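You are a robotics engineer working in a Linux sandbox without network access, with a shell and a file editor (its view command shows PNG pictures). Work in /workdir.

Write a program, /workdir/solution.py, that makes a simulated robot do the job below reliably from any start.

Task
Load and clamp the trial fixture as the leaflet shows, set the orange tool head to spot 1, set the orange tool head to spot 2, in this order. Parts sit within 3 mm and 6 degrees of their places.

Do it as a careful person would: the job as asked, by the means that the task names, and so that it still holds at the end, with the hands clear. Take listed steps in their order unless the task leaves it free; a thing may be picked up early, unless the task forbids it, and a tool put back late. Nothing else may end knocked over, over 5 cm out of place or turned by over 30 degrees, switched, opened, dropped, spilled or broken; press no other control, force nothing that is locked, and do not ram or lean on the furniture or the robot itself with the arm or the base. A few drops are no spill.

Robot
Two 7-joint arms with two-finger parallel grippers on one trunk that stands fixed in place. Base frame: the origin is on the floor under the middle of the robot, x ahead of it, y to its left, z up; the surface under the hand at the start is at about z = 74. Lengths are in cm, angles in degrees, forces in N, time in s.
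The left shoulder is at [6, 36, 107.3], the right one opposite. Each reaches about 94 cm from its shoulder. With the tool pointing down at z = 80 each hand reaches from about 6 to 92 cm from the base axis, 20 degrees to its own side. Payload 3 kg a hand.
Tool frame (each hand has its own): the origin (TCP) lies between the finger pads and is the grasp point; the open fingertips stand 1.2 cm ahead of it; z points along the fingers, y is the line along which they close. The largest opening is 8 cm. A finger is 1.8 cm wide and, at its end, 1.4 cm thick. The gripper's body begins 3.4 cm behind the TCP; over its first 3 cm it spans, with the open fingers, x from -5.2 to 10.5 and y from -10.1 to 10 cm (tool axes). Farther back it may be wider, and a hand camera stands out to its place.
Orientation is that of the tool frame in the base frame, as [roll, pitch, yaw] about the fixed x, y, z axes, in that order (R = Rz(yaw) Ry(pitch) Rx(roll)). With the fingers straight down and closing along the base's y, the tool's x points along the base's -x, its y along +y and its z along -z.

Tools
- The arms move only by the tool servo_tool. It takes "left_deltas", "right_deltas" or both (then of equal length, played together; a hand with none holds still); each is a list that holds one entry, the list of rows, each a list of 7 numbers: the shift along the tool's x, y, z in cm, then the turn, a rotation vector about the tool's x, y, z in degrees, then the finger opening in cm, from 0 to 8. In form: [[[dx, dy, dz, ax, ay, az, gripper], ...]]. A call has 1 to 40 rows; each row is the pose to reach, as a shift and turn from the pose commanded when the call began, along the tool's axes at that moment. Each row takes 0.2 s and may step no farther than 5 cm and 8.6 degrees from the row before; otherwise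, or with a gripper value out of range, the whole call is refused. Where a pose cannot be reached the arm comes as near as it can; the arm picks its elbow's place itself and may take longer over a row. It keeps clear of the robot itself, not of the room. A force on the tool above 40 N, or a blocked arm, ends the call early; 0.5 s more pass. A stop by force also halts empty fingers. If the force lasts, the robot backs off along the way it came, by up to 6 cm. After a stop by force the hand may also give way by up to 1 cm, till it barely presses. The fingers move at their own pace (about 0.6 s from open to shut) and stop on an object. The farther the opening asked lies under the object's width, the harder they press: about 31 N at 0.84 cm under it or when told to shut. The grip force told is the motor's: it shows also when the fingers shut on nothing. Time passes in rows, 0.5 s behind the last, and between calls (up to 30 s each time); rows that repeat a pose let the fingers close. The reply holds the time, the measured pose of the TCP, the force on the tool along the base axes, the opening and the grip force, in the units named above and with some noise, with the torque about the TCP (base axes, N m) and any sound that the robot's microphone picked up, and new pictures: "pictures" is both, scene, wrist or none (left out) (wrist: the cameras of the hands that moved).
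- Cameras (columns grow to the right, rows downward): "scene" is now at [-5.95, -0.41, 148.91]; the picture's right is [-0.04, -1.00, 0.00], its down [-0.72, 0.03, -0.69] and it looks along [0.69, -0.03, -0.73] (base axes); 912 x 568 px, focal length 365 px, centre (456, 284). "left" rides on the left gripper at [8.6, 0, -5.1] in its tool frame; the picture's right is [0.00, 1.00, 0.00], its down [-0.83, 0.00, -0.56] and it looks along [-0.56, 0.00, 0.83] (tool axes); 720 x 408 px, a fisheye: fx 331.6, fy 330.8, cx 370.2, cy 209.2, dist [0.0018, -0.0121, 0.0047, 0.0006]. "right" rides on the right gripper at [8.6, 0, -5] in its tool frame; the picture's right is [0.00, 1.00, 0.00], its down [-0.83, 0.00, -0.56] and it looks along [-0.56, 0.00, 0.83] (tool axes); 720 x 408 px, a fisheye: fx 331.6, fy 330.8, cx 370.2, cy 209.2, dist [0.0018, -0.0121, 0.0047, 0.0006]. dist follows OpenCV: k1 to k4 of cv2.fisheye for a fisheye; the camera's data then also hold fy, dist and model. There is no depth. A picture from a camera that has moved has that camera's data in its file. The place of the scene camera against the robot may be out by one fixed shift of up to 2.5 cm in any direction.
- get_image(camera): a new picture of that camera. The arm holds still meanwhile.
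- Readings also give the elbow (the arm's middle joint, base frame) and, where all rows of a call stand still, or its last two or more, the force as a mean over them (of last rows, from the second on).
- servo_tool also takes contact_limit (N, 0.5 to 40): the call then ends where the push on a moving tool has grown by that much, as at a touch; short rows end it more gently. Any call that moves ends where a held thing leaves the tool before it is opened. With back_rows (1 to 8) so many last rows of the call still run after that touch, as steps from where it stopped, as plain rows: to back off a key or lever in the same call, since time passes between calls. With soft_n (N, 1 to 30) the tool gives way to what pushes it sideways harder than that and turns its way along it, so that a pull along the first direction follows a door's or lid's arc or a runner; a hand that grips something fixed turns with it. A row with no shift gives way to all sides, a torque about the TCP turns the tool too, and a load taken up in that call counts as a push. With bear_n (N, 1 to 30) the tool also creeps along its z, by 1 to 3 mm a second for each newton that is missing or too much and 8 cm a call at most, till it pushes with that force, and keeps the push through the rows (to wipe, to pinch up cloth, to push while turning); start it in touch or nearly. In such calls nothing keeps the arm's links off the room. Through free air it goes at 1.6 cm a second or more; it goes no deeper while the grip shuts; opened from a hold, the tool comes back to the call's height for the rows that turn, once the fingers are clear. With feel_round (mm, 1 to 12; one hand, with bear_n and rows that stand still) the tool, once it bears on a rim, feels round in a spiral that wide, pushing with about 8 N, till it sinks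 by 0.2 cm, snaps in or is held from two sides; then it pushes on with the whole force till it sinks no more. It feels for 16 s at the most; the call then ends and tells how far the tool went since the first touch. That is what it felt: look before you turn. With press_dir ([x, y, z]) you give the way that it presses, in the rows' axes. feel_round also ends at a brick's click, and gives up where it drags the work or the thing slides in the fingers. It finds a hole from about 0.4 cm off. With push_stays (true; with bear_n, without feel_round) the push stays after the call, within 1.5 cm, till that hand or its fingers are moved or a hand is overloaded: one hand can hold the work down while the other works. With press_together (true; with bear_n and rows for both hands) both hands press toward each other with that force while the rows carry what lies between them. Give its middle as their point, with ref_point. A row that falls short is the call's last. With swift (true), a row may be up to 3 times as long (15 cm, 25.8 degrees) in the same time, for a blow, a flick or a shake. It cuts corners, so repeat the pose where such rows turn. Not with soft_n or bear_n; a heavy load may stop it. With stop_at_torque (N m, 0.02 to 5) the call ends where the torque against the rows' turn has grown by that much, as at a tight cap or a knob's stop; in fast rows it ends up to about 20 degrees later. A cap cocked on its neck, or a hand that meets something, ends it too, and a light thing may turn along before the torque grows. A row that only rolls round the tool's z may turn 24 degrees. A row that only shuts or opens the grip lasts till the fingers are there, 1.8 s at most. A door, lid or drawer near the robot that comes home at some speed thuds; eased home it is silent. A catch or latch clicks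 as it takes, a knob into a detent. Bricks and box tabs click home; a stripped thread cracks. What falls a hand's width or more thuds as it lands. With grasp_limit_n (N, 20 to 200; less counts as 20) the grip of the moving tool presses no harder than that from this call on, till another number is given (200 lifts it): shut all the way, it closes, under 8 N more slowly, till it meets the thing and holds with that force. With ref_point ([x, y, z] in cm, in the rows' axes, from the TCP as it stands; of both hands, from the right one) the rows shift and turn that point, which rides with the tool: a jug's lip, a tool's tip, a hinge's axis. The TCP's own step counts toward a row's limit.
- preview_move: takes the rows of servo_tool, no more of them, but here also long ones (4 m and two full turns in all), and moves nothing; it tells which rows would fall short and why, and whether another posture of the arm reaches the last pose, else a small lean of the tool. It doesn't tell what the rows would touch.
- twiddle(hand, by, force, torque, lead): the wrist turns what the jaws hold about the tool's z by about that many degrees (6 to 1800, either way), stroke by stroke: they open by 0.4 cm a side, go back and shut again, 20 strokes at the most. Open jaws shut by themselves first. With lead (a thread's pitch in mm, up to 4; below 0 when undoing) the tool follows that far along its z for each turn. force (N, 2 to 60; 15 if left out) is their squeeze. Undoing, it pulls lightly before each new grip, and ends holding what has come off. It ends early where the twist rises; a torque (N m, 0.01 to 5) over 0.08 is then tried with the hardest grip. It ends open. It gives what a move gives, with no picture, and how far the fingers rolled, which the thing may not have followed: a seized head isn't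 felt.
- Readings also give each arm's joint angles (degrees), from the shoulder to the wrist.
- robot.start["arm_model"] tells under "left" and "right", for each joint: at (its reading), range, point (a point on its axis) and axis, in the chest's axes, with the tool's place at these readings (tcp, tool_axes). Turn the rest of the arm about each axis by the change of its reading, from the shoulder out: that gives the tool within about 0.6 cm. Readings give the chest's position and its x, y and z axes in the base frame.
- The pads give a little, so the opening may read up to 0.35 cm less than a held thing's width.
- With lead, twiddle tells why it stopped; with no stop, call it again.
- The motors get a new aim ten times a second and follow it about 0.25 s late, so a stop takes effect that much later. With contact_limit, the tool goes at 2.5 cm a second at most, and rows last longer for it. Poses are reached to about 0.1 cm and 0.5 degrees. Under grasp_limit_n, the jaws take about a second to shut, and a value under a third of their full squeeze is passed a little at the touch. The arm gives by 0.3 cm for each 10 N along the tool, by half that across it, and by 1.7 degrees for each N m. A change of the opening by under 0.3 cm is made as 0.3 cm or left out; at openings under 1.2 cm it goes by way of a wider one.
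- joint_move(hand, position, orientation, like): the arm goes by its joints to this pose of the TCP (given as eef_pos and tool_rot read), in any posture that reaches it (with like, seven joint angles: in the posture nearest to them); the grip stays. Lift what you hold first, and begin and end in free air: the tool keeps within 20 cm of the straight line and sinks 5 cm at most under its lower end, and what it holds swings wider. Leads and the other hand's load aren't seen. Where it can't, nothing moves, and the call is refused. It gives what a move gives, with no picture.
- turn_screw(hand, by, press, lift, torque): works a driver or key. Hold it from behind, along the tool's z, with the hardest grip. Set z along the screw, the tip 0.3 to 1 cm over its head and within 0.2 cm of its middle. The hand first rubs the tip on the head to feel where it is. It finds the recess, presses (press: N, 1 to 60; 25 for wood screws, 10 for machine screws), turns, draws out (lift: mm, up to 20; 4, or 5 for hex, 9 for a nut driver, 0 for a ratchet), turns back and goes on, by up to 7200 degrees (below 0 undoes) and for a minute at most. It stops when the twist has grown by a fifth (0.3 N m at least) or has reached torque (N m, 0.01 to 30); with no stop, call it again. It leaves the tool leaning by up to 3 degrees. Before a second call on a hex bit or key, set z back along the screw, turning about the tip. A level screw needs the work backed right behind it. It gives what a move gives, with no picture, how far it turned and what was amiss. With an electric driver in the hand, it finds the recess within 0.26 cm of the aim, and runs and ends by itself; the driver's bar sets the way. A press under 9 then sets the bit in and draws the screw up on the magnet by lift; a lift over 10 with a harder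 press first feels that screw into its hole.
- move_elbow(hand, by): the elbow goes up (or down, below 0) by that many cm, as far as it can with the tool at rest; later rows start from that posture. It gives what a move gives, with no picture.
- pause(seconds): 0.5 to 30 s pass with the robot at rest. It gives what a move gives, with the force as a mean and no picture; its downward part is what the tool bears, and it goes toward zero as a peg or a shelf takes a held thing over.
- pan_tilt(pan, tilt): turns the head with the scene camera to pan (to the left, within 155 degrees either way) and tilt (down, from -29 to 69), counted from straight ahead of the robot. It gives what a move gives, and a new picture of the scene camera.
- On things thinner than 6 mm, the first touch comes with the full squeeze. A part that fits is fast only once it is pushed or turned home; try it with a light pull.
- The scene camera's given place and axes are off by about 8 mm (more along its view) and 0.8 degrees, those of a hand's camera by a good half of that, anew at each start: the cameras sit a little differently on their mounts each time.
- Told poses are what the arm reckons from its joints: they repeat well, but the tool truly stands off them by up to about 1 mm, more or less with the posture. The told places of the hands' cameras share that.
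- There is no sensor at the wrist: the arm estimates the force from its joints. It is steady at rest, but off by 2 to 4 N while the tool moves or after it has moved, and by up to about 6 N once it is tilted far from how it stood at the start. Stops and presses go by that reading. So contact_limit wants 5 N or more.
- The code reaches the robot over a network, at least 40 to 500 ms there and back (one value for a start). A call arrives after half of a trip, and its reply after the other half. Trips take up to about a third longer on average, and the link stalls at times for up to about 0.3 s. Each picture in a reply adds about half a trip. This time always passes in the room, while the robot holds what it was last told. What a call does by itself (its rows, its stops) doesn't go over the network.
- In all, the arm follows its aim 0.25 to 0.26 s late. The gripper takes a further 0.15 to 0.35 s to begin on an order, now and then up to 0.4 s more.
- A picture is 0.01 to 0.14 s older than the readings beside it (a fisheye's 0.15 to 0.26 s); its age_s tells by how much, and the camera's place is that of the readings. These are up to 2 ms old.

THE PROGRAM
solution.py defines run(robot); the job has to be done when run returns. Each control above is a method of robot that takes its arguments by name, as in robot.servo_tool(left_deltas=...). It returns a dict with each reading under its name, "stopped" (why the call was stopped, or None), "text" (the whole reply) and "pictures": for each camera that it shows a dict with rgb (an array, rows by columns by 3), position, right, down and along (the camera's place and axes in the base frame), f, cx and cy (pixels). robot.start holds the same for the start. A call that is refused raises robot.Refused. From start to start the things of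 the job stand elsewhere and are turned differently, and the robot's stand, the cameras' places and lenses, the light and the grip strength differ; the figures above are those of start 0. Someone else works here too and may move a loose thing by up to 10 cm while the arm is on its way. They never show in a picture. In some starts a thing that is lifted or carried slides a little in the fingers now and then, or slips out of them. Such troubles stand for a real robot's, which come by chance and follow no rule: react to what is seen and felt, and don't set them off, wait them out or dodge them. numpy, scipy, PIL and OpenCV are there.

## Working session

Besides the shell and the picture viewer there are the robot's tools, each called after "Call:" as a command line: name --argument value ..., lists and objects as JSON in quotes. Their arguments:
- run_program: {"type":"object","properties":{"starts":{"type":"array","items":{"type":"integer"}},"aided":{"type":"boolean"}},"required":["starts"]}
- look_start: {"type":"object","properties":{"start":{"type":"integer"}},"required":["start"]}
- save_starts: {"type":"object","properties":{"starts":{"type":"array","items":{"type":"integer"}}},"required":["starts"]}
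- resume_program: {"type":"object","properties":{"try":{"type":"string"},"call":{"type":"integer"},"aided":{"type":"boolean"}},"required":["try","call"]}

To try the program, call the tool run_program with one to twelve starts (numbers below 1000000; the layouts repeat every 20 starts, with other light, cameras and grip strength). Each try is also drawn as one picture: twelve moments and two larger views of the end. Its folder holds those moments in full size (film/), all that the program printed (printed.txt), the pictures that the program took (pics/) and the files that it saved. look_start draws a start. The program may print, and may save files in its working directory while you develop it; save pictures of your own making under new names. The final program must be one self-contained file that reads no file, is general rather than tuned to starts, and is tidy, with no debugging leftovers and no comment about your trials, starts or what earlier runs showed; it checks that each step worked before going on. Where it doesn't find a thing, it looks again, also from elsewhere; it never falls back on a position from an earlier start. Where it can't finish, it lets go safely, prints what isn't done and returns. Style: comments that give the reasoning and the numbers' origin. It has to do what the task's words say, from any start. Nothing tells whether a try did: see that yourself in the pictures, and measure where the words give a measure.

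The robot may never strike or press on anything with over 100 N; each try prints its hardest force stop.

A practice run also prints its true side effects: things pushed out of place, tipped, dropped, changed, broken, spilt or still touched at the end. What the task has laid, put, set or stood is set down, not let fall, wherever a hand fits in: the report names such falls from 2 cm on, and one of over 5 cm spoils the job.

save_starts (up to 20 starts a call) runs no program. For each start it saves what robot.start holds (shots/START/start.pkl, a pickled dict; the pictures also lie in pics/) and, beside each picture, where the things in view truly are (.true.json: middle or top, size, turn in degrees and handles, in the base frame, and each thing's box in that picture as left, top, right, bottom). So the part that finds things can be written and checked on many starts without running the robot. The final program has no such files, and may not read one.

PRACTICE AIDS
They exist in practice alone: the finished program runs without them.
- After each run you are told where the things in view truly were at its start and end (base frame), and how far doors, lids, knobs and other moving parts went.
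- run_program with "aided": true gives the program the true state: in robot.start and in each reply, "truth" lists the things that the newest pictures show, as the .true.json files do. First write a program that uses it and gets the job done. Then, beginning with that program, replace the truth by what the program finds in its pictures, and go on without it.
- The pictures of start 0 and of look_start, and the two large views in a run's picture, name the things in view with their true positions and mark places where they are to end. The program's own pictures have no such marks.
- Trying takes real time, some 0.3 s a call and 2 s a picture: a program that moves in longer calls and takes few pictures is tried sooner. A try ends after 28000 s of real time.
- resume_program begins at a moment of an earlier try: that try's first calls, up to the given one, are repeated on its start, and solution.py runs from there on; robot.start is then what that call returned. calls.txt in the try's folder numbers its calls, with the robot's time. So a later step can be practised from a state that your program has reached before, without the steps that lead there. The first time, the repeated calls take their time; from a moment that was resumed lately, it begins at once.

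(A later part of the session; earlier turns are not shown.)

View /workdir/pics/a.png

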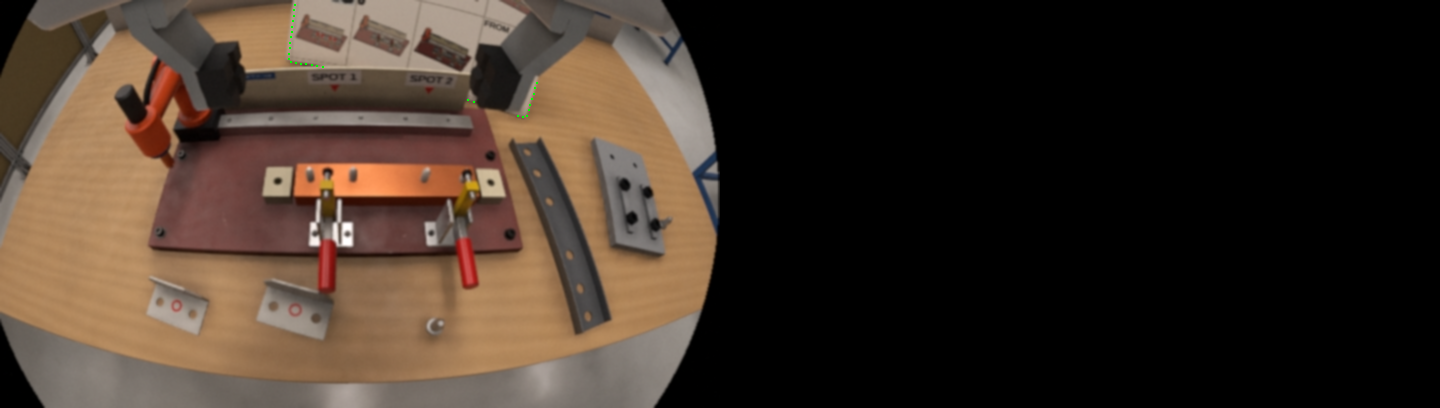

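```bash
cd /workdir && ls && wc -l src/*.py && cat mk.sh rec.py ed.py && cat src/a_geom.py src/b_models.py
```

```text
ba.py
cam.py
dev.py
ed.py
fake.py
found7.pkl
lay.py
lg.sh
lib0.py
m1.py
m2.py
m6left.npy
m6right.npy
mk.sh
mont.py
o1
o2
o3
par13.pkl
pics
poses13.pkl
poses7.pkl
rec.py
rp.py
runs
shots
solution.py
src
start0
t1.py
t10.py
t11.py
t12.py
t13.py
t14.py
t15.py
t16.py
t17.py
t18.py
t19.py
t2.py
t20.py
t21.py
t22.py
t23.py
t3.py
t4.py
t5.py
t6.py
t7.py
t8.py
t9.py
tab.py
tab2.py
  177 src/a_geom.py
  173 src/b_models.py
  287 src/c_vision.py
  136 src/d_hand.py
  311 src/e_cell.py
  290 src/f_job.py
 1374 total
#!/bin/sh
# mk.sh [final]
cd /workdir; cat src/[a-y]_*.py > solution.py; [ "$1" = final ] || cat rec.py >> solution.py; python -c "import solution" && wc -l solution.py


# ---- development recorder
import pickle as _pickle, traceback as _tb
np.set_printoptions(precision=2, suppress=True, linewidth=170)
_run = run
import builtins as _b
_log = None
def _p(*a): _b.print(*a, file=_log); _log.flush()
def print(*a): _p(*a); _b.print(*a)
def dbg(*a): _p('  .', *[round(float(x), 2) if isinstance(x, (float, np.floating)) else x for x in a])
class _Rec:
    def __init__(s, robot):
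        s._r = robot; s.start = robot.start; s.Refused = robot.Refused; s.n = 0
        s.f = open('rec.pkl', 'wb'); s._put('start', {}, robot.start)
    def _put(s, name, kw, r):
        if isinstance(r, dict):
            r = dict(r); r['pictures'] = {k: {**p, 'rgb': cv2.imencode('.png', np.asarray(p['rgb']))[1]} for k, p in (r.get('pictures') or {}).items()}
        _pickle.dump((name, kw, r), s.f); s.f.flush()
    def __getattr__(s, name):
        fn = getattr(s._r, name)
        def call(**kw):
            s.n += 1
            try: r = fn(**kw)
            except s.Refused as e:
                s._put(name, kw, str(e)); _p('   #', s.n, name, 'REFUSED', e); raise
            s._put(name, kw, r)
            h = 'left' if 'left_deltas' in kw else 'right' if 'right_deltas' in kw else kw.get('hand')
            if h and h + '_eef_pos' in r:
                _p('   #', s.n, r.get('time'), h[0], r[h + '_eef_pos'], r[h + '_tool_rot'], 'w', r[h + '_grip_width'], 'f', r[h + '_contact_force'], 'j', [round(a) for a in r[h + '_joint angles']],
                      *[f'{k}={v}' for k, v in kw.items() if k in ('pictures', 'contact_limit', 'feel_round', 'bear_n')], r.get('stopped') or '', r.get('heard') or '')
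            else: _p('   #', s.n, name, kw)
            return r
        return call
def run(robot):
    global _log
    _log = open('log.txt', 'w')
    _run(_Rec(robot))
def ed(p,*pairs):
    s=open(p).read()
    for a,b in pairs:
        if isinstance(a,tuple): a=s[s.index(a[0]):s.index(a[1],s.index(a[0])) if a[1] else None]
        assert s.count(a)==1,(s.count(a),a)
        s=s.replace(a,b)
    open(p,'w').write(s)
"""Load and clamp the trial fixture, then set its tool head to spot 1 and to spot 2.

The leaflet's order: two locating pins (cone up) into the end blocks, the cross member (open
side up) over the pins, two seat brackets (upright at the back) over the studs, four weld nuts
over the studs, both toggle clamps shut.

Every thing is modelled as a few convex solids. The same models serve to find a thing (their
edges are fitted to the pictures) and to keep the hands clear of it. The fits leave about half a
millimetre of play, far less than the cameras' mounting errors, so the hand cameras are first
calibrated on the fixture, and each part is aimed from one picture that shows both the held part
and its place. Lengths are in cm, angles in degrees, forces in N; poses are 4 x 4 matrices.
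"""
import collections
import itertools

import cv2
import numpy as np
from scipy.spatial import ConvexHull
from scipy.spatial.transform import Rotation

TABLE_Z = 74.0  # the bench top, as the task gives it


class Failed(Exception):
    """A step did not work; the message says which."""


# --------------------------------------------------------------------------------- geometry

def frame(x=0.0, y=0.0, z=0.0, yaw=0.0, pitch=0.0, roll=0.0):
    pose = np.eye(4)
    pose[:3, :3] = Rotation.from_euler("xyz", [roll, pitch, yaw], degrees=True).as_matrix()
    pose[:3, 3] = x, y, z
    return pose


def twist(delta):
    """The pose given by a shift and a rotation vector."""
    pose = np.eye(4)
    pose[:3, :3] = cv2.Rodrigues(np.radians(np.asarray(delta[3:6], float)))[0]
    pose[:3, 3] = delta[:3]
    return pose


def untwist(pose):
    return np.r_[pose[:3, 3], Rotation.from_matrix(pose[:3, :3]).as_rotvec(degrees=True)]


inv = np.linalg.inv
norm = np.linalg.norm


def apply(pose, points):
    return np.asarray(points, float) @ pose[:3, :3].T + pose[:3, 3]


def raised(pose, height):
    return frame(z=height) @ pose


def yaw_of(pose):
    """The heading of a pose, read from its y axis, which stays level when a thing pitches."""
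    return np.degrees(np.arctan2(-pose[0, 1], pose[1, 1]))


def gap(a, b):
    """Distance and angle between two poses."""
    delta = untwist(inv(a) @ b)
    return norm(delta[:3]), norm(delta[3:])


def box(xs, ys, zs):
    return np.array(list(itertools.product(xs, ys, zs)), float)


def circle(x, y, z, radius, sides=24, phase=0.0):
    angle = np.radians(phase + np.arange(sides) * 360 / sides)
    return np.c_[x + radius * np.cos(angle), y + radius * np.sin(angle), np.full(sides, z)]


def lathe(x, y, profile, sides=24, phase=0.0):
    """A round solid about a vertical axis, from (height, radius) pairs."""
    return np.vstack([circle(x, y, z, radius, sides, phase) for z, radius in profile])


class Shape:
    """A union of convex solids, with closed lines (holes, paint) marked on their faces.

    A mark runs anticlockwise as seen from outside. Each row of `edges` is a short piece of an
    edge: its middle, its extent, and the normals of the two faces that meet there.
    """

    def __init__(self, solids, marks=(), spacing=0.3):
        edges, planes = [], []

        def sample(a, b, left, right):
            count = max(1, round(norm(b - a) / spacing))
            for k in range(count):
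                edges.append(np.r_[a + (b - a) * (k + 0.5) / count, (b - a) / count, left, right])

        for corners in solids:
            hull = ConvexHull(corners)
            planes.append(np.unique(hull.equations.round(5) + 0.0, axis=0))
            normals = hull.equations[:, :3]
            for i, neighbours in enumerate(hull.neighbors):
                for j in neighbours:
                    if j > i and normals[i] @ normals[j] < 0.9999:
                        a, b = np.intersect1d(hull.simplices[i], hull.simplices[j])
                        sample(corners[a], corners[b], normals[i], normals[j])
        solid_edges = len(edges)
        for line in marks:
            normal = np.cross(line[1] - line[0], line[2] - line[1])
            for a, b in zip(line, np.roll(line, -1, 0)):
                sample(a, b, normal / norm(normal), normal / norm(normal))
        self.solids = solids
        self.edges = np.array(edges)
        self.marked = np.arange(len(edges)) >= solid_edges
        # Faces that meet at under 32 degrees stand for a curved surface: only its outline shows.
        self.smooth = ((self.edges[:, 6:9] * self.edges[:, 9:]).sum(1) > 0.85) & ~self.marked
        self.planes = np.vstack(planes)
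        self.first_plane = np.cumsum([0] + [len(p) for p in planes[:-1]])
        self.corners = np.vstack(solids)
        self.low, self.high = self.corners.min(0), self.corners.max(0)
        self.middle = (self.low + self.high) / 2

    def distance(self, points):
        """How far points lie outside the shape (a little too short off its corners)."""
        beyond = points @ self.planes[:, :3].T + self.planes[:, 3]
        return np.maximum.reduceat(beyond, self.first_plane, axis=1).min(1)

    def hides(self, eye, points):
        """Whether the line from each point to the eye passes through the shape."""
        if ((np.minimum(eye, points.min(0)) > self.high)
                | (np.maximum(eye, points.max(0)) < self.low)).any():
            return np.zeros(len(points), bool)
        # Solids shrink by 0.3 mm here, so that they do not hide what lies on their own faces.
        start = points @ self.planes[:, :3].T + self.planes[:, 3] + 0.03
        rate = (eye - points) @ self.planes[:, :3].T + 1e-9
        crossing = -start / rate
        enter = np.maximum.reduceat(np.where(rate < 0, crossing, 0), self.first_plane, axis=1)
        leave = np.minimum.reduceat(np.where(rate > 0, crossing, 1), self.first_plane, axis=1)
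        return (np.maximum(enter, 0) < np.minimum(leave, 1)).any(1)

    def skin(self, step):
        """Points about `step` apart all over the shape and in its core, for clearance checks."""
        points = [corners.mean(0) for corners in self.solids]
        for corners in self.solids:
            for a, b, c in corners[ConvexHull(corners).simplices]:
                n = int(max(norm(b - a), norm(c - a), norm(c - b)) / step) + 1
                points += [a + (i * (b - a) + j * (c - a)) / n
                           for i in range(n + 1) for j in range(n + 1 - i)]
        points = np.vstack([self.corners, points])
        return points[np.unique((points / step).round(), axis=0, return_index=True)[1]]


class Thing:
    def __init__(self, shape, pose):
        self.shape, self.pose = shape, pose

    @property
    def middle(self):
        return apply(self.pose, self.shape.middle)


def clearance(points, poses, things, enough=3.0):
    """For each pose, how near the points come to the things or the bench (up to `enough`)."""
    points = np.array([apply(pose, points) for pose in poses])
    least = np.minimum(enough, points[..., 2] - TABLE_Z)
    for thing in things:
        corners = apply(thing.pose, thing.shape.corners)
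        near = np.ones(least.shape, bool)
        for axis, (low, high) in enumerate(zip(corners.min(0) - enough, corners.max(0) + enough)):
            near &= (points[..., axis] > low) & (points[..., axis] < high)
        if near.any():
            distance = thing.shape.distance(apply(inv(thing.pose), points[near]))
            least[near] = np.minimum(least[near], distance)
    return least.min(1)

# ----------------------------------------------------------------------------------- models
# Sizes are measured from calibrated pictures. The fixture's frame lies on the bench under the
# middle of the copper bar: x towards the rail, y to the left along the bar.

BORES = (12.8, -12.8)            # y of the pins' bores
SPOTS = (6.5, -6.5)              # y of spots 1 and 2, and of the brackets and clamps
STUDS = (8.9, 4.1, -4.1, -8.9)   # y of the studs
PARK = 25.5                      # y of the parked tool head
PLATE_TOP, BLOCK_TOP, BAR_TOP, STUD_TOP = 1.6, 3.6, 3.9, 6.1
CLAMP_PIVOT = (-5.9, 6.6)        # x and z
CLAMP_OPEN = 85.0                # the lever's angle from upright when open

FIXTURE = Shape(
    [box((-8.0, 15.0), (-16.4, 29.4), (0, PLATE_TOP)),
     box((-2.15, 2.15), (-10.65, 10.65), (PLATE_TOP, BAR_TOP)),
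     box((8.85, 11.15), (-12.45, 28.5), (PLATE_TOP, 3.5)),                        # rail
     box((14.0, 14.3), (-12.45, 28.5), (PLATE_TOP, 8.65))]                        # spot scale
    + [box((-2, 2), (y - 1.6, y + 1.6), (PLATE_TOP, BLOCK_TOP)) for y in BORES]
    + [lathe(0, y, [(BAR_TOP, 0.46), (5.5, 0.46), (STUD_TOP, 0.2)], 12) for y in STUDS]
    + [box((-7.4, -4.4), (y - 2.4, y + 2.4), (PLATE_TOP, 1.9)) for y in SPOTS]    # clamp feet
    + [box((-7.1, -4.7), (y + side * 0.75, y + side * 1.05), (1.9, 7.3))          # clamp cheeks
       for y in SPOTS for side in (-1, 1)]
    + [lathe(-5.9, y + side * 1.7, [(1.9, 0.33), (2.2, 0.33)], 12)                # clamp bolts
       for y in SPOTS for side in (-1, 1)]
    + [lathe(x, y, [(PLATE_TOP, 0.53), (2.4, 0.53)], 12)                          # screw heads
       for x in (-6.4, 5.4) for y in (-14.8, 27.8)],
    [circle(0, y, BLOCK_TOP, 0.515) for y in BORES]
    + [np.array([[14, y + 0.65, 5.85], [14, y, 4.5], [14, y - 0.65, 5.85]]) for y in SPOTS],
    spacing=0.4)

# A shut clamp's lever about its pivot: arm, spindle, rubber foot, handle bar and red grip.
LEVER = Shape([box((-0.5, 4.9), (-0.6, 0.6), (-0.45, 0.45)),
               lathe(4.4, 0, [(-1.5, 0.25), (1.1, 0.25)], 12),
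               lathe(4.4, 0, [(-2.0, 0.5), (-1.5, 0.5)], 12),
               box((-0.5, 0.5), (-0.4, 0.4), (0.45, 3.1)),
               lathe(0, 0, [(3.1, 0.8), (7.9, 0.8)], 16)], spacing=0.4)

# The tool head, with y = 0 at its middle: carriage, column, elbow, arm, head, tip and knob.
KNOB = (0.3, 17.4)  # x of the black knob, and the height at which it is held
TOOL_HEAD = Shape([box((7.6, 12.4), (-2.6, 2.6), (2.0, 5.0)),
                   lathe(10, 0, [(5.0, 2.1), (13.0, 2.1)], 16),
                   apply(frame(10, 0, 13.6, roll=90), lathe(0, 0, [(-2.2, 2.2), (2.2, 2.2)], 16)),
                   apply(frame(0, 0, 13.5, pitch=90), lathe(0, 0, [(1.8, 1.2), (8.5, 1.5)], 16)),
                   lathe(KNOB[0], 0, [(11.0, 1.8), (14.9, 1.8)], 16),
                   lathe(KNOB[0], 0, [(6.7, 0.3), (7.2, 0.6), (11.0, 0.6)], 12),
                   lathe(KNOB[0], 0, [(14.9, 1.1), (18.9, 1.1)], 16)], spacing=0.5)

# The loose parts, each with its origin under its middle as it stands in the fixture.
PIN = Shape([lathe(0, 0, [(0, 0.48), (1.8, 0.48)]),
             lathe(0, 0, [(1.8, 0.9), (2.1, 0.9)]),
             lathe(0, 0, [(2.1, 0.59), (3.6, 0.59), (4.3, 0.24)])], spacing=0.2)

CROSS_MEMBER = Shape([box((-2.65, 2.65), (-14.5, 14.5), (0, 0.2)),
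                      box((-2.8, -2.56), (-14.5, 14.5), (0, 1.63)),
                      box((2.56, 2.8), (-14.5, 14.5), (0, 1.63))],
                     [circle(0, y, 0.2, 0.65) for y in BORES + STUDS], spacing=0.5)

BRACKET = Shape([box((-2.1, 2.0), (-3.8, 3.8), (0, 0.25)),
                 np.vstack([box((1.97, 2.2), (-3.8, 3.8), (0, 2.4)),
                            box((1.97, 2.2), (-2.4, 2.4), (4.03,))])],
                [circle(0, y, 0.25, 0.53) for y in (-2.4, 2.4)]
                + [circle(0.3, 0, 0.25, radius) for radius in (0.445, 0.72)])

NUT_HEIGHT = 0.95
NUT = Shape([lathe(0, 0, [(0, 1.097), (NUT_HEIGHT, 1.097)], 6)],  # 1.9 across the flats, along y
            [circle(0, 0, NUT_HEIGHT, 0.5, 16)], spacing=0.2)

BOARD_TOP, RIB_TOP = 1.7, 2.6
BOARD = Shape([box((-10, 10), (-6.2, 6.2), (0, BOARD_TOP))]
              + [box((-8, 2), (y - 0.55, y + 0.55), (BOARD_TOP, RIB_TOP)) for y in (-3, 3)],
              [circle(6.5, y, BOARD_TOP, 0.53) for y in (-3, 3)], spacing=0.5)

# The leaflet's stand: a card that leans back by 30 degrees.
LEAFLET = Shape([apply(frame(pitch=30), box((0, 0.2), (-21, 21), (0, 30.6)))], spacing=1.0)

# One finger, from its pad outwards along y (tip, then the flared root), in the tool's axes.
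FINGER = Shape([box((-0.92, 0.92), (0, 1.4), (-0.55, 1.2)),
                np.vstack([box((-0.92, 0.92), (0.8, 1.6), (-0.45,)),
                           box((-1.1, 1.1), (1.2, 2.7), (-1.8, -3.6))])])

# The black pads of the wide open fingers as the hand's camera sees them.
PADS = Shape([box((-0.955, 0.955), (4.17 * side, 4.895 * side), (-0.47, 0.94))
              for side in (-1, 1)], spacing=0.15)

# The gripper's housing, the box on its back, the camera with its stalk, and the wrist.
PALM = Shape([np.vstack([box((-1.8, 1.8), (-9.3, 9.3), (-3.4,)),
                         box((-2.0, 2.0), (-10.1, 10.1), (-4.5,)),
                         box((-3.1, 3.1), (-10.1, 10.1), (-10.5,))]),
              box((-5.2, -2.7), (-1.7, 1.7), (-8.5, -4.4)),
              apply(frame(9.0, 0, -6.3, pitch=-34), box((-1.3, 1.3), (-1.3, 1.3), (-1.6, 1.3))),
              apply(frame(5.3, 0, -8.0, pitch=-22), box((-2.8, 2.8), (-0.6, 0.6), (-0.6, 0.6))),
              lathe(0, 0, [(-10.5, 5.0), (-28, 6.0)], 12)])

PALM_SKIN, FINGER_SKIN = PALM.skin(1.1), FINGER.skin(0.6)


def fingers(pose, width):
    return [Thing(FINGER, pose @ frame(yaw=yaw) @ frame(y=width / 2)) for yaw in (0, 180)]


def finger_points(width):
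    return np.vstack([apply(finger.pose, FINGER_SKIN) for finger in fingers(np.eye(4), width)])


def tool(x, y, z, yaw=0.0, tilt=0.0):
    """A tool pose. At yaw 0 the fingers close along y and the camera is on the robot's side.

    Tilt raises the camera, which looks straight down at 34 degrees.
    """
    return frame(x, y, z, yaw, tilt) @ np.diag([-1.0, 1.0, -1.0, 1.0])


class Grasp:
    """A way to hold a part: the tool's pose in the part's frame, and the part's width there."""

    def __init__(self, pose, width, cost=0.0):
        self.pose, self.width, self.cost = pose, width, cost

    def opening(self, skew=0):
        """The opening to take it or let go of it. A tilted finger spans 2.8 cm of a skew wall."""
        return self.width + 1.4 + 2.8 * np.tan(np.radians(abs(skew)))


def pinch(x, y, tips, yaw, tilt, width, cost=0.0):
    """The grasp whose fingertips come down to the height `tips`. Upright ones are preferred."""
    lean = np.radians(abs(tilt))
    return Grasp(tool(x, y, tips + 1.2 * np.cos(lean) + 0.9 * np.sin(lean), yaw, tilt), width,
                 cost + lean * (1 if tilt > 0 else 3))


class Kind:
    """A kind of thing that lies loose on the bench.

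    symmetry: how many turns about the vertical are alike (24 stands for round)
    proof: the agreement from which a match counts, midway between real ones and look-alikes
    seats: where such parts belong, in the fixture's frame
    """

    def __init__(self, name, shape, symmetry, proof, seats=(), grasps=()):
        self.name, self.shape, self.proof = name, shape, proof
        self.turns = [frame(yaw=360 * k / symmetry) for k in range(symmetry)]
        self.round = symmetry == 24
        self.seats, self.grasps = seats, grasps
        self.size = shape.high - shape.low
        self.small = max(self.size) < 5
        self.skin = shape.skin(0.6) if seats else None


class Part(Thing):
    def __init__(self, kind, pose):
        super().__init__(kind.shape, pose)
        self.kind = kind


# A pin is held just above its collar, the cross member across its middle (or, where there is no
# room for that, by one wall), a bracket by its upright and a nut by two flats. Tilted and
# off-centre grasps keep the wide palm off the clamps.
PINS = Kind("locating pin", PIN, 24, 0.3, [frame(0, y, BLOCK_TOP - 1.8) for y in BORES],
            [pinch(x, 0, 2.4, 0, tilt, 1.15)
             for x, tilt in ((0, 0), (0, 15), (0.3, 20), (0.3, 35))])
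MEMBERS = Kind("cross member", CROSS_MEMBER, 2, 0.45, [frame(z=4.0)],
               [pinch(0, y, 0.25, 90, tilt, 5.6, abs(y) / 2)
                for y in (-3, -1.5, 0, 1.5, 3) for tilt in (-15, 0, 18)]
               + [pinch(x, 0, 0.35, 90, 0, 0.24, 1.5) for x in (-2.68, 2.68)])
BRACKETS = Kind("seat bracket", BRACKET, 1, 0.48, [frame(0, y, 4.2) for y in SPOTS],
                [pinch(2.08, y, tips, yaw, tilt, 0.23, abs(y) / 8 + tips - 2.1)
                 for y in (-2, -1, 0, 1, 2) for tips in (2.1, 2.7) for yaw in (-90, 90)
                 for tilt in (-18, 0, 18, 35, 50)])
NUTS = Kind("weld nut", NUT, 6, 0.45, [frame(0, y, 4.45) for y in STUDS],
            [pinch(0, 0, 0.1, 0, 0, 1.9)])
BOARDS = Kind("parts board", BOARD, 1, 0.42)
LEAFLETS = Kind("leaflet", LEAFLET, 1, 0.3)
```

```bash
cd /workdir && cat src/c_vision.py src/d_hand.py
```

```text
# ----------------------------------------------------------------------------------- vision

# Colours as (log R/G, log G/B), which shade does not change. A camera's colour cast shifts them
# all alike, so it is read off the bench's wood.
WOOD = np.array([0.28, 0.39])
GREY = np.array([0.0, 0.0])
MAROON = np.array([0.55, 0.05])


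def sample(image, pixels):
    """The image's values at pixel positions of shape (rows, columns, 2); zero outside it."""
    pixels = pixels.astype(np.float32)
    return cv2.remap(image, pixels[..., 0], pixels[..., 1], cv2.INTER_LINEAR)


def camera_pose(picture):
    u, _, vt = np.linalg.svd(np.transpose([picture[k] for k in ("right", "down", "along")]))
    pose = frame(*picture["position"])
    pose[:3, :3] = u @ vt
    return pose


class View:
    """A picture with its camera. `screens` are the things in front of the lens (the fingers)."""

    def __init__(self, picture, pose, screens=()):
        self.pose = pose
        self.screens = list(screens)
        self.focal = np.array([picture["f"], picture.get("fy", picture["f"])])
        self.centre = np.array([picture["cx"], picture["cy"]])
        self.fisheye = picture["dist"] if picture.get("model") == "fisheye" else None
        rgb = np.asarray(picture["rgb"], np.float32)
        self.image = cv2.GaussianBlur(rgb, (0, 0), 0.7)
        rows, columns = np.indices(rgb.shape[:2])
        self.valid = np.zeros(rgb.shape[:2], np.float32)
        self.valid[3:-3, 3:-3] = 1
        if self.fisheye is not None:  # the lens's image circle ends at about 61 degrees
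            radius = np.hypot(columns - self.centre[0], rows - self.centre[1])
            self.valid[radius > 1.05 * self.focal[0]] = 0
        dx = cv2.Sobel(self.image, -1, 1, 0, scale=1 / 8)
        dy = cv2.Sobel(self.image, -1, 0, 1, scale=1 / 8)
        xx, yy, xy = (dx * dx).mean(2), (dy * dy).mean(2), (dx * dy).mean(2)
        # Most of a picture is flat, so the median slope measures the grain.
        self.grain = max(0.5, float(np.sqrt(np.median((xx + yy)[self.valid > 0]))))
        # The edge field: direction as a doubled angle, length near 1 on any clear edge.
        field = np.dstack([xx - yy, 2 * xy]) / (xx + yy + (3 * self.grain) ** 2)[..., None]
        self._fields = {0: field * self.valid[..., None]}
        self._chroma = None

    def project(self, points, camera=None):
        local = apply(inv(self.pose if camera is None else camera), points)
        radius = norm(local[..., :2], axis=-1) + 1e-9
        if self.fisheye is None:
            scale = 1 / np.maximum(local[..., 2], 1e-3)
        else:
            angle = np.arctan2(radius, local[..., 2])
            scale = angle * np.polyval([*self.fisheye[::-1], 1], angle ** 2) / radius
        return self.centre + self.focal * local[..., :2] * scale[..., None]

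    def sees(self, points, things=()):
        seen = sample(self.valid, self.project(points)[None])[0] > 0.99
        for thing in [*self.screens, *things]:
            if seen.any():
                back = inv(thing.pose)
                seen[seen] = ~thing.shape.hides(apply(back, self.pose[:3, 3]),
                                                apply(back, points[seen]))
        return seen

    def outline(self, shape, pose, things=()):
        """The pieces of a shape's edges that show in this picture, in the shape's frame."""
        edges = shape.edges
        to_eye = apply(inv(pose), self.pose[:3, 3]) - edges[:, :3]
        left, right = (to_eye * edges[:, 6:9]).sum(1) > 0, (to_eye * edges[:, 9:]).sum(1) > 0
        edges = edges[np.where(shape.smooth, left ^ right, left | right)]
        return edges[self.sees(apply(pose, edges[:, :3]), [Thing(shape, pose), *things]), :6]

    def trace(self, edges, pose):
        """Where pieces of edge fall: pixels, normals, and weights (less when under 3 px long)."""
        pixels = self.project(apply(pose, edges[:, :3]))
        along = self.project(apply(pose, edges[:, :3] + 0.01 * edges[:, 3:6])) - pixels
        length = norm(along, axis=1) + 1e-12
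        normals = np.c_[along[:, 1], -along[:, 0]] / length[:, None]
        return pixels, normals, np.minimum(1, 100 * length / 3)

    def support(self, pixels, normals, blur=0):
        """From -1 to 1: whether the picture has edges with these normals at these pixels."""
        if blur not in self._fields:
            # Blurring spreads an edge that is some 4 px wide; the gain restores its height.
            self._fields[blur] = (cv2.GaussianBlur(self._fields[0], (0, 0), blur)
                                  * np.float32(np.hypot(1, blur / 2)))
        doubled = np.c_[normals[:, 0] ** 2 - normals[:, 1] ** 2, 2 * normals.prod(1)]
        return (sample(self._fields[blur], pixels) * doubled).sum(-1)

    def nearest_edges(self, pixels, normals, reach):
        """For each pixel the best edge along its normal, near and strong, and a weight for it."""
        steps = np.arange(-2 * reach - 1.5, 2 * reach + 1.6, 0.5)
        line = pixels[:, None] + steps[:, None] * normals[:, None]
        aside = normals[:, None, ::-1] * [1, -1]
        profile = sum(sample(self.image, line + k * aside) for k in (-1, 0, 1)) / 3
        slope = np.sqrt(((profile[:, 2:] - profile[:, :-2]) ** 2).mean(2))
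        before, here, after, steps = slope[:, :-2], slope[:, 1:-1], slope[:, 2:], steps[2:-2]
        clear = here ** 2 / (here ** 2 + (3 * self.grain) ** 2) * (here >= before) * (here > after)
        best = (clear * np.sqrt(here) * np.exp(-0.5 * (steps / reach) ** 2)).argmax(1)
        before, here, after, clear = (a[np.arange(len(best)), best]
                                      for a in (before, here, after, clear))
        peak = np.clip(0.25 * (after - before) / (2 * here - before - after + 1e-6), -0.25, 0.25)
        return pixels + (steps[best] + peak)[:, None] * normals, clear

    @property
    def chroma(self):
        if self._chroma is None:
            logs = np.log(cv2.GaussianBlur(self.image, (0, 0), 0.8) + 4)
            chroma = logs[..., :2] - logs[..., 1:]
            lit = chroma[::3, ::3][self.image[::3, ::3, 0] > 60]
            wood = WOOD
            for window in (0.2, 0.15, 0.1):
                near = lit[norm(lit - wood, axis=1) < window]
                if len(near) > 0.05 * len(lit):
                    wood = np.median(near, axis=0)
            self._chroma = (chroma - wood + WOOD).astype(np.float32)
        return self._chroma

    def likeness(self, colour):
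        """From 0 to 1 for each pixel: this colour rather than the other two."""
        share = np.ones(self.valid.shape, np.float32)
        for other in (WOOD, GREY, MAROON):
            if other is not colour:
                way = (self.chroma - other) @ (colour - other) / norm(colour - other) ** 2
                # Bright steel mirrors the bench, so half the way to grey already counts in full.
                share = np.minimum(share, np.clip((way - 0.2) / 0.3, 0, 1))
        return share.astype(np.float32)

    def uncovered(self, things):
        """1 where the picture shows something other than these things or the fingers."""
        mask = self.valid.copy()
        for thing in [*self.screens, *things]:
            for corners in thing.shape.solids:
                # The lens bends straight edges: take the outline in a flat projection first.
                local = apply(inv(self.pose) @ thing.pose, corners)
                flat = local[:, :2] / np.maximum(local[:, 2:], 0.5)
                ring = local[cv2.convexHull(flat.astype(np.float32), returnPoints=False)[:, 0]]
                ring[:, 2] = np.maximum(ring[:, 2], 0.5)
                ring = np.linspace(ring, np.roll(ring, -1, 0), 12, axis=1).reshape(-1, 3)
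                cv2.fillPoly(mask, [self.project(ring, np.eye(4)).round().astype(np.int32)], 0)
        return cv2.erode(mask, np.ones((5, 5), np.uint8))


def agreement(shape, pose, views, things=()):
    """How well the pictures bear out a shape's edges: about 0.7 where it is, 0 where it isn't."""
    total, count = 0.0, 8.0  # the start value keeps a glimpse of a few edges from counting much
    for view in views:
        edges = view.outline(shape, pose, things)
        if len(edges):
            pixels, normals, weights = view.trace(edges, pose)
            total += view.support(pixels[None], normals)[0] @ weights
            count += weights.sum()
    return total / count


def best_views(views, shape, pose, things, count):
    """The pictures that show most of a shape from nearest, of those that show a fair part."""
    points = apply(pose, shape.edges[::1 + len(shape.edges) // 25, :3])
    shares = [view.sees(points, things).mean() for view in views]
    merits = [share ** 2 / norm(view.pose[:3, 3] - pose[:3, 3])
              for view, share in zip(views, shares)]
    return [views[k] for k in np.argsort(merits)[::-1][:count] if shares[k] > 0.3]


def scan(shape, poses, views, things, span, step, axes=np.eye(3)[:2]):
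    """Slide a shape from each pose over a grid along two axes, and return where it fits best."""
    line = np.arange(-round(span / step), round(span / step) + 1) * step
    shifts = np.array(list(itertools.product(line, line)))
    scores = []
    for pose in poses:
        total, count = np.zeros(len(shifts)), 8.0
        for view in views:
            edges = view.outline(shape, pose, things)
            edges = edges[::1 + len(edges) // 300]
            if len(edges):
                pixels, normals, weights = view.trace(edges, pose)
                points = apply(pose, edges[:, :3])
                rates = np.array([view.project(points + a / 2) - view.project(points - a / 2)
                                  for a in axes])
                blur = int(min(6, 0.5 * step * np.median(norm(rates, axis=2).max(0))))
                shifted = pixels + np.tensordot(shifts, rates, 1)
                total += view.support(shifted, normals, blur) @ weights
                count += weights.sum()
        scores.append(total / count)
    start, shift = np.unravel_index(np.argmax(scores), np.shape(scores))
    return frame(*shifts[shift] @ axes) @ poses[start]


def fit(shape, views, model, spread, things=(), reaches=(3, 2, 1.2, 1)):
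    """Fit parameters so that a shape's edges fall on the pictures' edges.

    model(x) gives the shape's pose and each view's camera pose; `spread` is how far each
    parameter is expected to lie from zero, which holds those that the pictures leave open.
    """
    spread = np.asarray(spread, float)
    x = np.zeros(len(spread))
    stored = [view.pose for view in views]
    outlines = None
    for reach in reaches:
        pose, cameras = model(x)
        for view, camera in zip(views, cameras):
            view.pose = camera
        if outlines is None or reach >= 2:
            outlines = [view.outline(shape, pose, things) for view in views]
        matches = []
        for k, (view, edges) in enumerate(zip(views, outlines)):
            if len(edges):
                pixels, normals, weights = view.trace(edges, pose)
                found, clear = view.nearest_edges(pixels, normals, reach)
                # Errors along an edge go together: a picture counts as 60 points good to 0.5 px.
                weights = weights * clear * 4 * min(1, 60 / weights.sum())
                matches.append((k, edges[:, :3], found, normals, weights))
        if not matches:
            break

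        def misses(values):
            pose, cameras = model(values)
            return np.concatenate([
                ((views[k].project(apply(pose, points), cameras[k]) - found) * normals).sum(1)
                for k, points, found, normals, _ in matches])

        miss = misses(x)
        slopes = np.array([misses(x + 0.01 * unit) - miss for unit in np.eye(len(x))]).T / 0.01
        weights = np.concatenate([match[4] for match in matches])
        change = np.zeros(len(x))
        for scale in (1.5, 1, 0.7, 0.5, 0.5):  # outliers count less and less
            robust = weights / (1 + ((miss + slopes @ change) / (scale * reach)) ** 2)
            change = -np.linalg.solve(slopes.T * robust @ slopes + np.diag(spread ** -2),
                                      slopes.T @ (robust * miss) + x / spread ** 2)
        x = x + change
    for view, camera in zip(views, stored):
        view.pose = camera
    return x


def refine(shape, pose, views, spread, things=(), about=None, reaches=(3, 2, 1.2, 1)):
    """Fit a shape's pose. `spread` holds shifts and turns in the frame `about`."""
    about = frame(*apply(pose, shape.middle)) if about is None else about
    local, cameras = inv(about) @ pose, [view.pose for view in views]

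    def model(x):
        return about @ twist(x) @ local, cameras

    return model(fit(shape, views, model, spread, things, reaches))[0]


def plan_view(views, things, colour, centre, half, step):
    """A map from above of where a level plane shows a colour (1), others (-1) or nothing (0)."""
    line = np.arange(-half, half + step / 2, step)
    grid = np.stack(np.meshgrid(line, line, [0], indexing="ij"), -1)[:, :, 0] + centre
    total, count = np.zeros(grid.shape[:2]), 1e-9
    for view in views:
        pixels = view.project(grid)
        seen = sample(view.uncovered(things), pixels) / norm(grid - view.pose[:3, 3], axis=2) ** 3
        total += seen * (2 * sample(view.likeness(colour), pixels) - 1)
        count += seen
    return total / count, grid


def patches(views, things, colour, size, centre, half, count):
    """Poses of the best rectangles of a colour and size that have another colour round them."""
    size = size[:2]
    step = np.clip(min(size) / 8, 0.2, 1.0)
    image, grid = plan_view(views, things, colour, centre, half, step)
    rim = max(0.8, 2 * step)
    reach = int((norm(size) / 2 + rim) / step) + 1
    x, y = np.mgrid[-reach:reach + 1, -reach:reach + 1] * step
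    yaws = np.arange(0, 180, np.clip(120 / max(size), 3, 20))
    scores = []
    for yaw in np.radians(yaws):
        beyond = np.maximum(abs(x * np.cos(yaw) + y * np.sin(yaw)) - size[0] / 2,
                            abs(y * np.cos(yaw) - x * np.sin(yaw)) - size[1] / 2)
        inside, around = beyond <= 0, (beyond > 0.2) & (beyond <= rim + 0.2)
        scores.append(cv2.filter2D(image, -1, inside / inside.sum() - 0.7 * around / around.sum()))
    best, turn = np.max(scores, 0), np.argmax(scores, 0)
    found = []
    while len(found) < count and best.max() > 0:  # bare bench scores -0.3, a perfect patch 1.7
        at = np.unravel_index(best.argmax(), best.shape)
        found.append(frame(*grid[at], yaw=yaws[turn[at]]))
        best[norm(grid - grid[at], axis=2) < max(1.8, min(size) / 2)] = 0
    return found



# ------------------------------------------------------------------------------------ hands

TOUCH = 6  # the lightest touch that the arm tells from the error of its force reading


class Hand:
    """One arm with its gripper and camera."""

    def __init__(self, robot, name):
        self.robot, self.name = robot, name
        self.side = 1 if name == "left" else -1
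        self.home = tool(40, 56 * self.side, 106)  # out of the other arm's way, above all things
        self.part, self.grasp = None, None         # what it holds, and how it took it
        self.hold = None                           # the part's pose in the tool's frame
        model = robot.start["arm_model"][name]
        chest = frame(*robot.start["chest position"])
        chest[:3, :3] = np.transpose(robot.start["chest axes"])
        self.pivots = apply(chest, model["point"])
        self.axes = np.array(model["axis"]) @ chest[:3, :3].T
        self.model_angles, self.limits = np.array(model["at"]), np.transpose(model["range"])
        self.read(robot.start)
        self.model_pose = self.pose
        self.opening = 8.0
        self.eye = inv(self.pose) @ camera_pose(robot.start["pictures"][name])

    def read(self, reply):
        self.pose = frame(*reply[self.name + "_eef_pos"], *reply[self.name + "_tool_rot"][::-1])
        self.width = reply[self.name + "_grip_width"]
        self.angles = np.array(reply[self.name + "_joint angles"])
        self.reply = reply

    def polar(self, pose):
        """Distance and bearing from the shoulder, and about what the last joint must read."""
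        x, y = pose[:2, 3] - self.pivots[0, :2]
        bearing = np.degrees(np.arctan2(y, x))
        seam = self.limits[:, 6].mean() - 180  # the middle of what the last joint cannot reach
        return np.hypot(x, y), bearing, (self.side * (yaw_of(pose) - bearing) - seam) % 360 + seam

    def strain(self, pose):
        """A cost that grows towards the limits of the arm's reach and of its wrist."""
        distance, _, wrist = self.polar(pose)
        return ((distance - 54) / 22) ** 4 + ((wrist + 25) / 120) ** 2

    def posture(self, pose):
        """Joint angles that reach a pose with the elbow up and with room to spare, or None."""
        distance, bearing, wrist = self.polar(pose)
        if norm(apply(pose, [0, 0, -20.7]) - self.pivots[0]) > 80:  # the wrist is out of reach
            return None
        angles = np.array([-self.side * bearing, np.interp(distance, (30, 60, 80), (5, 30, 65)), 0,
                           np.interp(distance, (30, 60, 80), (165, 115, 55)), 0, 30, wrist])
        for _ in range(30):  # damped Newton steps
            link, pivots, axes = np.eye(4), [], []
            for pivot, axis, turn in zip(self.pivots, self.axes, angles - self.model_angles):
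                pivots.append(apply(link, pivot))
                axes.append(link[:3, :3] @ axis)
                joint = twist([0, 0, 0, *axis * turn])
                joint[:3, 3] = pivot - apply(joint, pivot)
                link = link @ joint
            now = link @ self.model_pose
            miss = np.r_[pose[:3, 3] - now[:3, 3], untwist(pose @ inv(now))[3:]]
            if norm(miss) < 0.1:
                # The arm will not straighten its elbow beyond 48 degrees, and it swings the elbow
                # out when the wrist comes within 15 degrees of a limit.
                fits = ((angles > self.limits[0] + [10, 10, 10, 46, 15, 15, 15])
                        & (angles < self.limits[1] - [10, 10, 10, 4, 15, 15, 15]))
                return angles if fits.all() else None
            rates = np.c_[np.radians(np.cross(axes, now[:3, 3] - pivots)), axes].T
            step = rates.T @ np.linalg.solve(rates @ rates.T + 1e-3 * np.eye(6), miss)
            angles = angles + step * min(1, 15 / abs(step).max())
        return None

    def reaches(self, *poses):
        return all(self.posture(pose) is not None for pose in poses)

    def line(self, start, end, step):
        """Poses from start to end, turning the way round that the wrist's range allows."""
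        (_, bearing0, wrist0), (_, bearing1, wrist1) = self.polar(start), self.polar(end)
        turn = bearing1 - bearing0 + self.side * (wrist1 - wrist0)
        lean = untwist(inv(frame(yaw=turn) @ start) @ end)[3:]
        shift = end[:3, 3] - start[:3, 3]
        count = max(norm(shift) / step, (abs(turn) + norm(lean)) / 8)
        # Half steps at both ends start and stop the load gently.
        shares = np.cumsum([0.5] + [1] * int(count) + [0.5] if count > 0.5 else [1])
        poses = []
        for share in shares / shares[-1]:
            poses.append(frame(yaw=turn * share) @ start @ twist([0, 0, 0, *lean * share]))
            poses[-1][:3, 3] = start[:3, 3] + shift * share
        return poses

    def servo(self, poses, **options):
        back = inv(self.pose)
        rows = [[*untwist(back @ pose).tolist(), float(self.opening)] for pose in poses]
        self.read(self.robot.servo_tool(**{self.name + "_deltas": [rows]}, **options))

    def move(self, *corners, step=4.5, **options):
        """Go straight from corner to corner; a stop or a shortfall raises Failed."""
        poses = [self.pose]
        for corner in corners:
            if len(poses) == 1 or max(gap(poses[-1], corner)) > 0.05:
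                poses += self.line(poses[-1], corner, step) + [corner]  # the arm lags by a row
        while len(poses) > 1:
            count = 1  # a call takes 40 rows, and a rotation vector is plain up to half a turn
            while count < min(40, len(poses) - 1) and gap(poses[0], poses[count])[1] < 160:
                count += 1
            self.servo(poses[1:count + 1], **options)
            poses = poses[count:]
            distance, angle = gap(self.pose, poses[0])
            if self.reply["stopped"] or distance > 1.0 or angle > 4:
                raise Failed(f"the {self.name} arm stopped short: {self.reply['stopped']}")
            if len(poses) > 1:
                poses.insert(0, self.pose)

    def lower(self, pose, step):
        """Go towards a pose till something is touched. Returns how much height is left."""
        self.servo(self.line(self.pose, pose, step)[:40], contact_limit=TOUCH)
        return self.pose[2, 3] - pose[2, 3]

    def set_fingers(self, opening):
        self.opening = opening
        self.servo([self.pose] * 3)

    def view(self):
        """A picture from the hand's camera, after a still row that lets the arm come to rest."""
        self.servo([self.pose], pictures="wrist")
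        return View(self.reply["pictures"][self.name], self.pose @ self.eye,
                    fingers(self.pose, self.width))

    def points(self):
        """Points all over the hand and what it holds, in the tool's frame."""
        held = [apply(self.hold, self.part.kind.skin)] if self.part else []
        return np.vstack([PALM_SKIN, finger_points(max(self.opening, self.width)), *held])

    def holds(self):
        return self.part is not None and self.width > 0.4 * self.grasp.width
```

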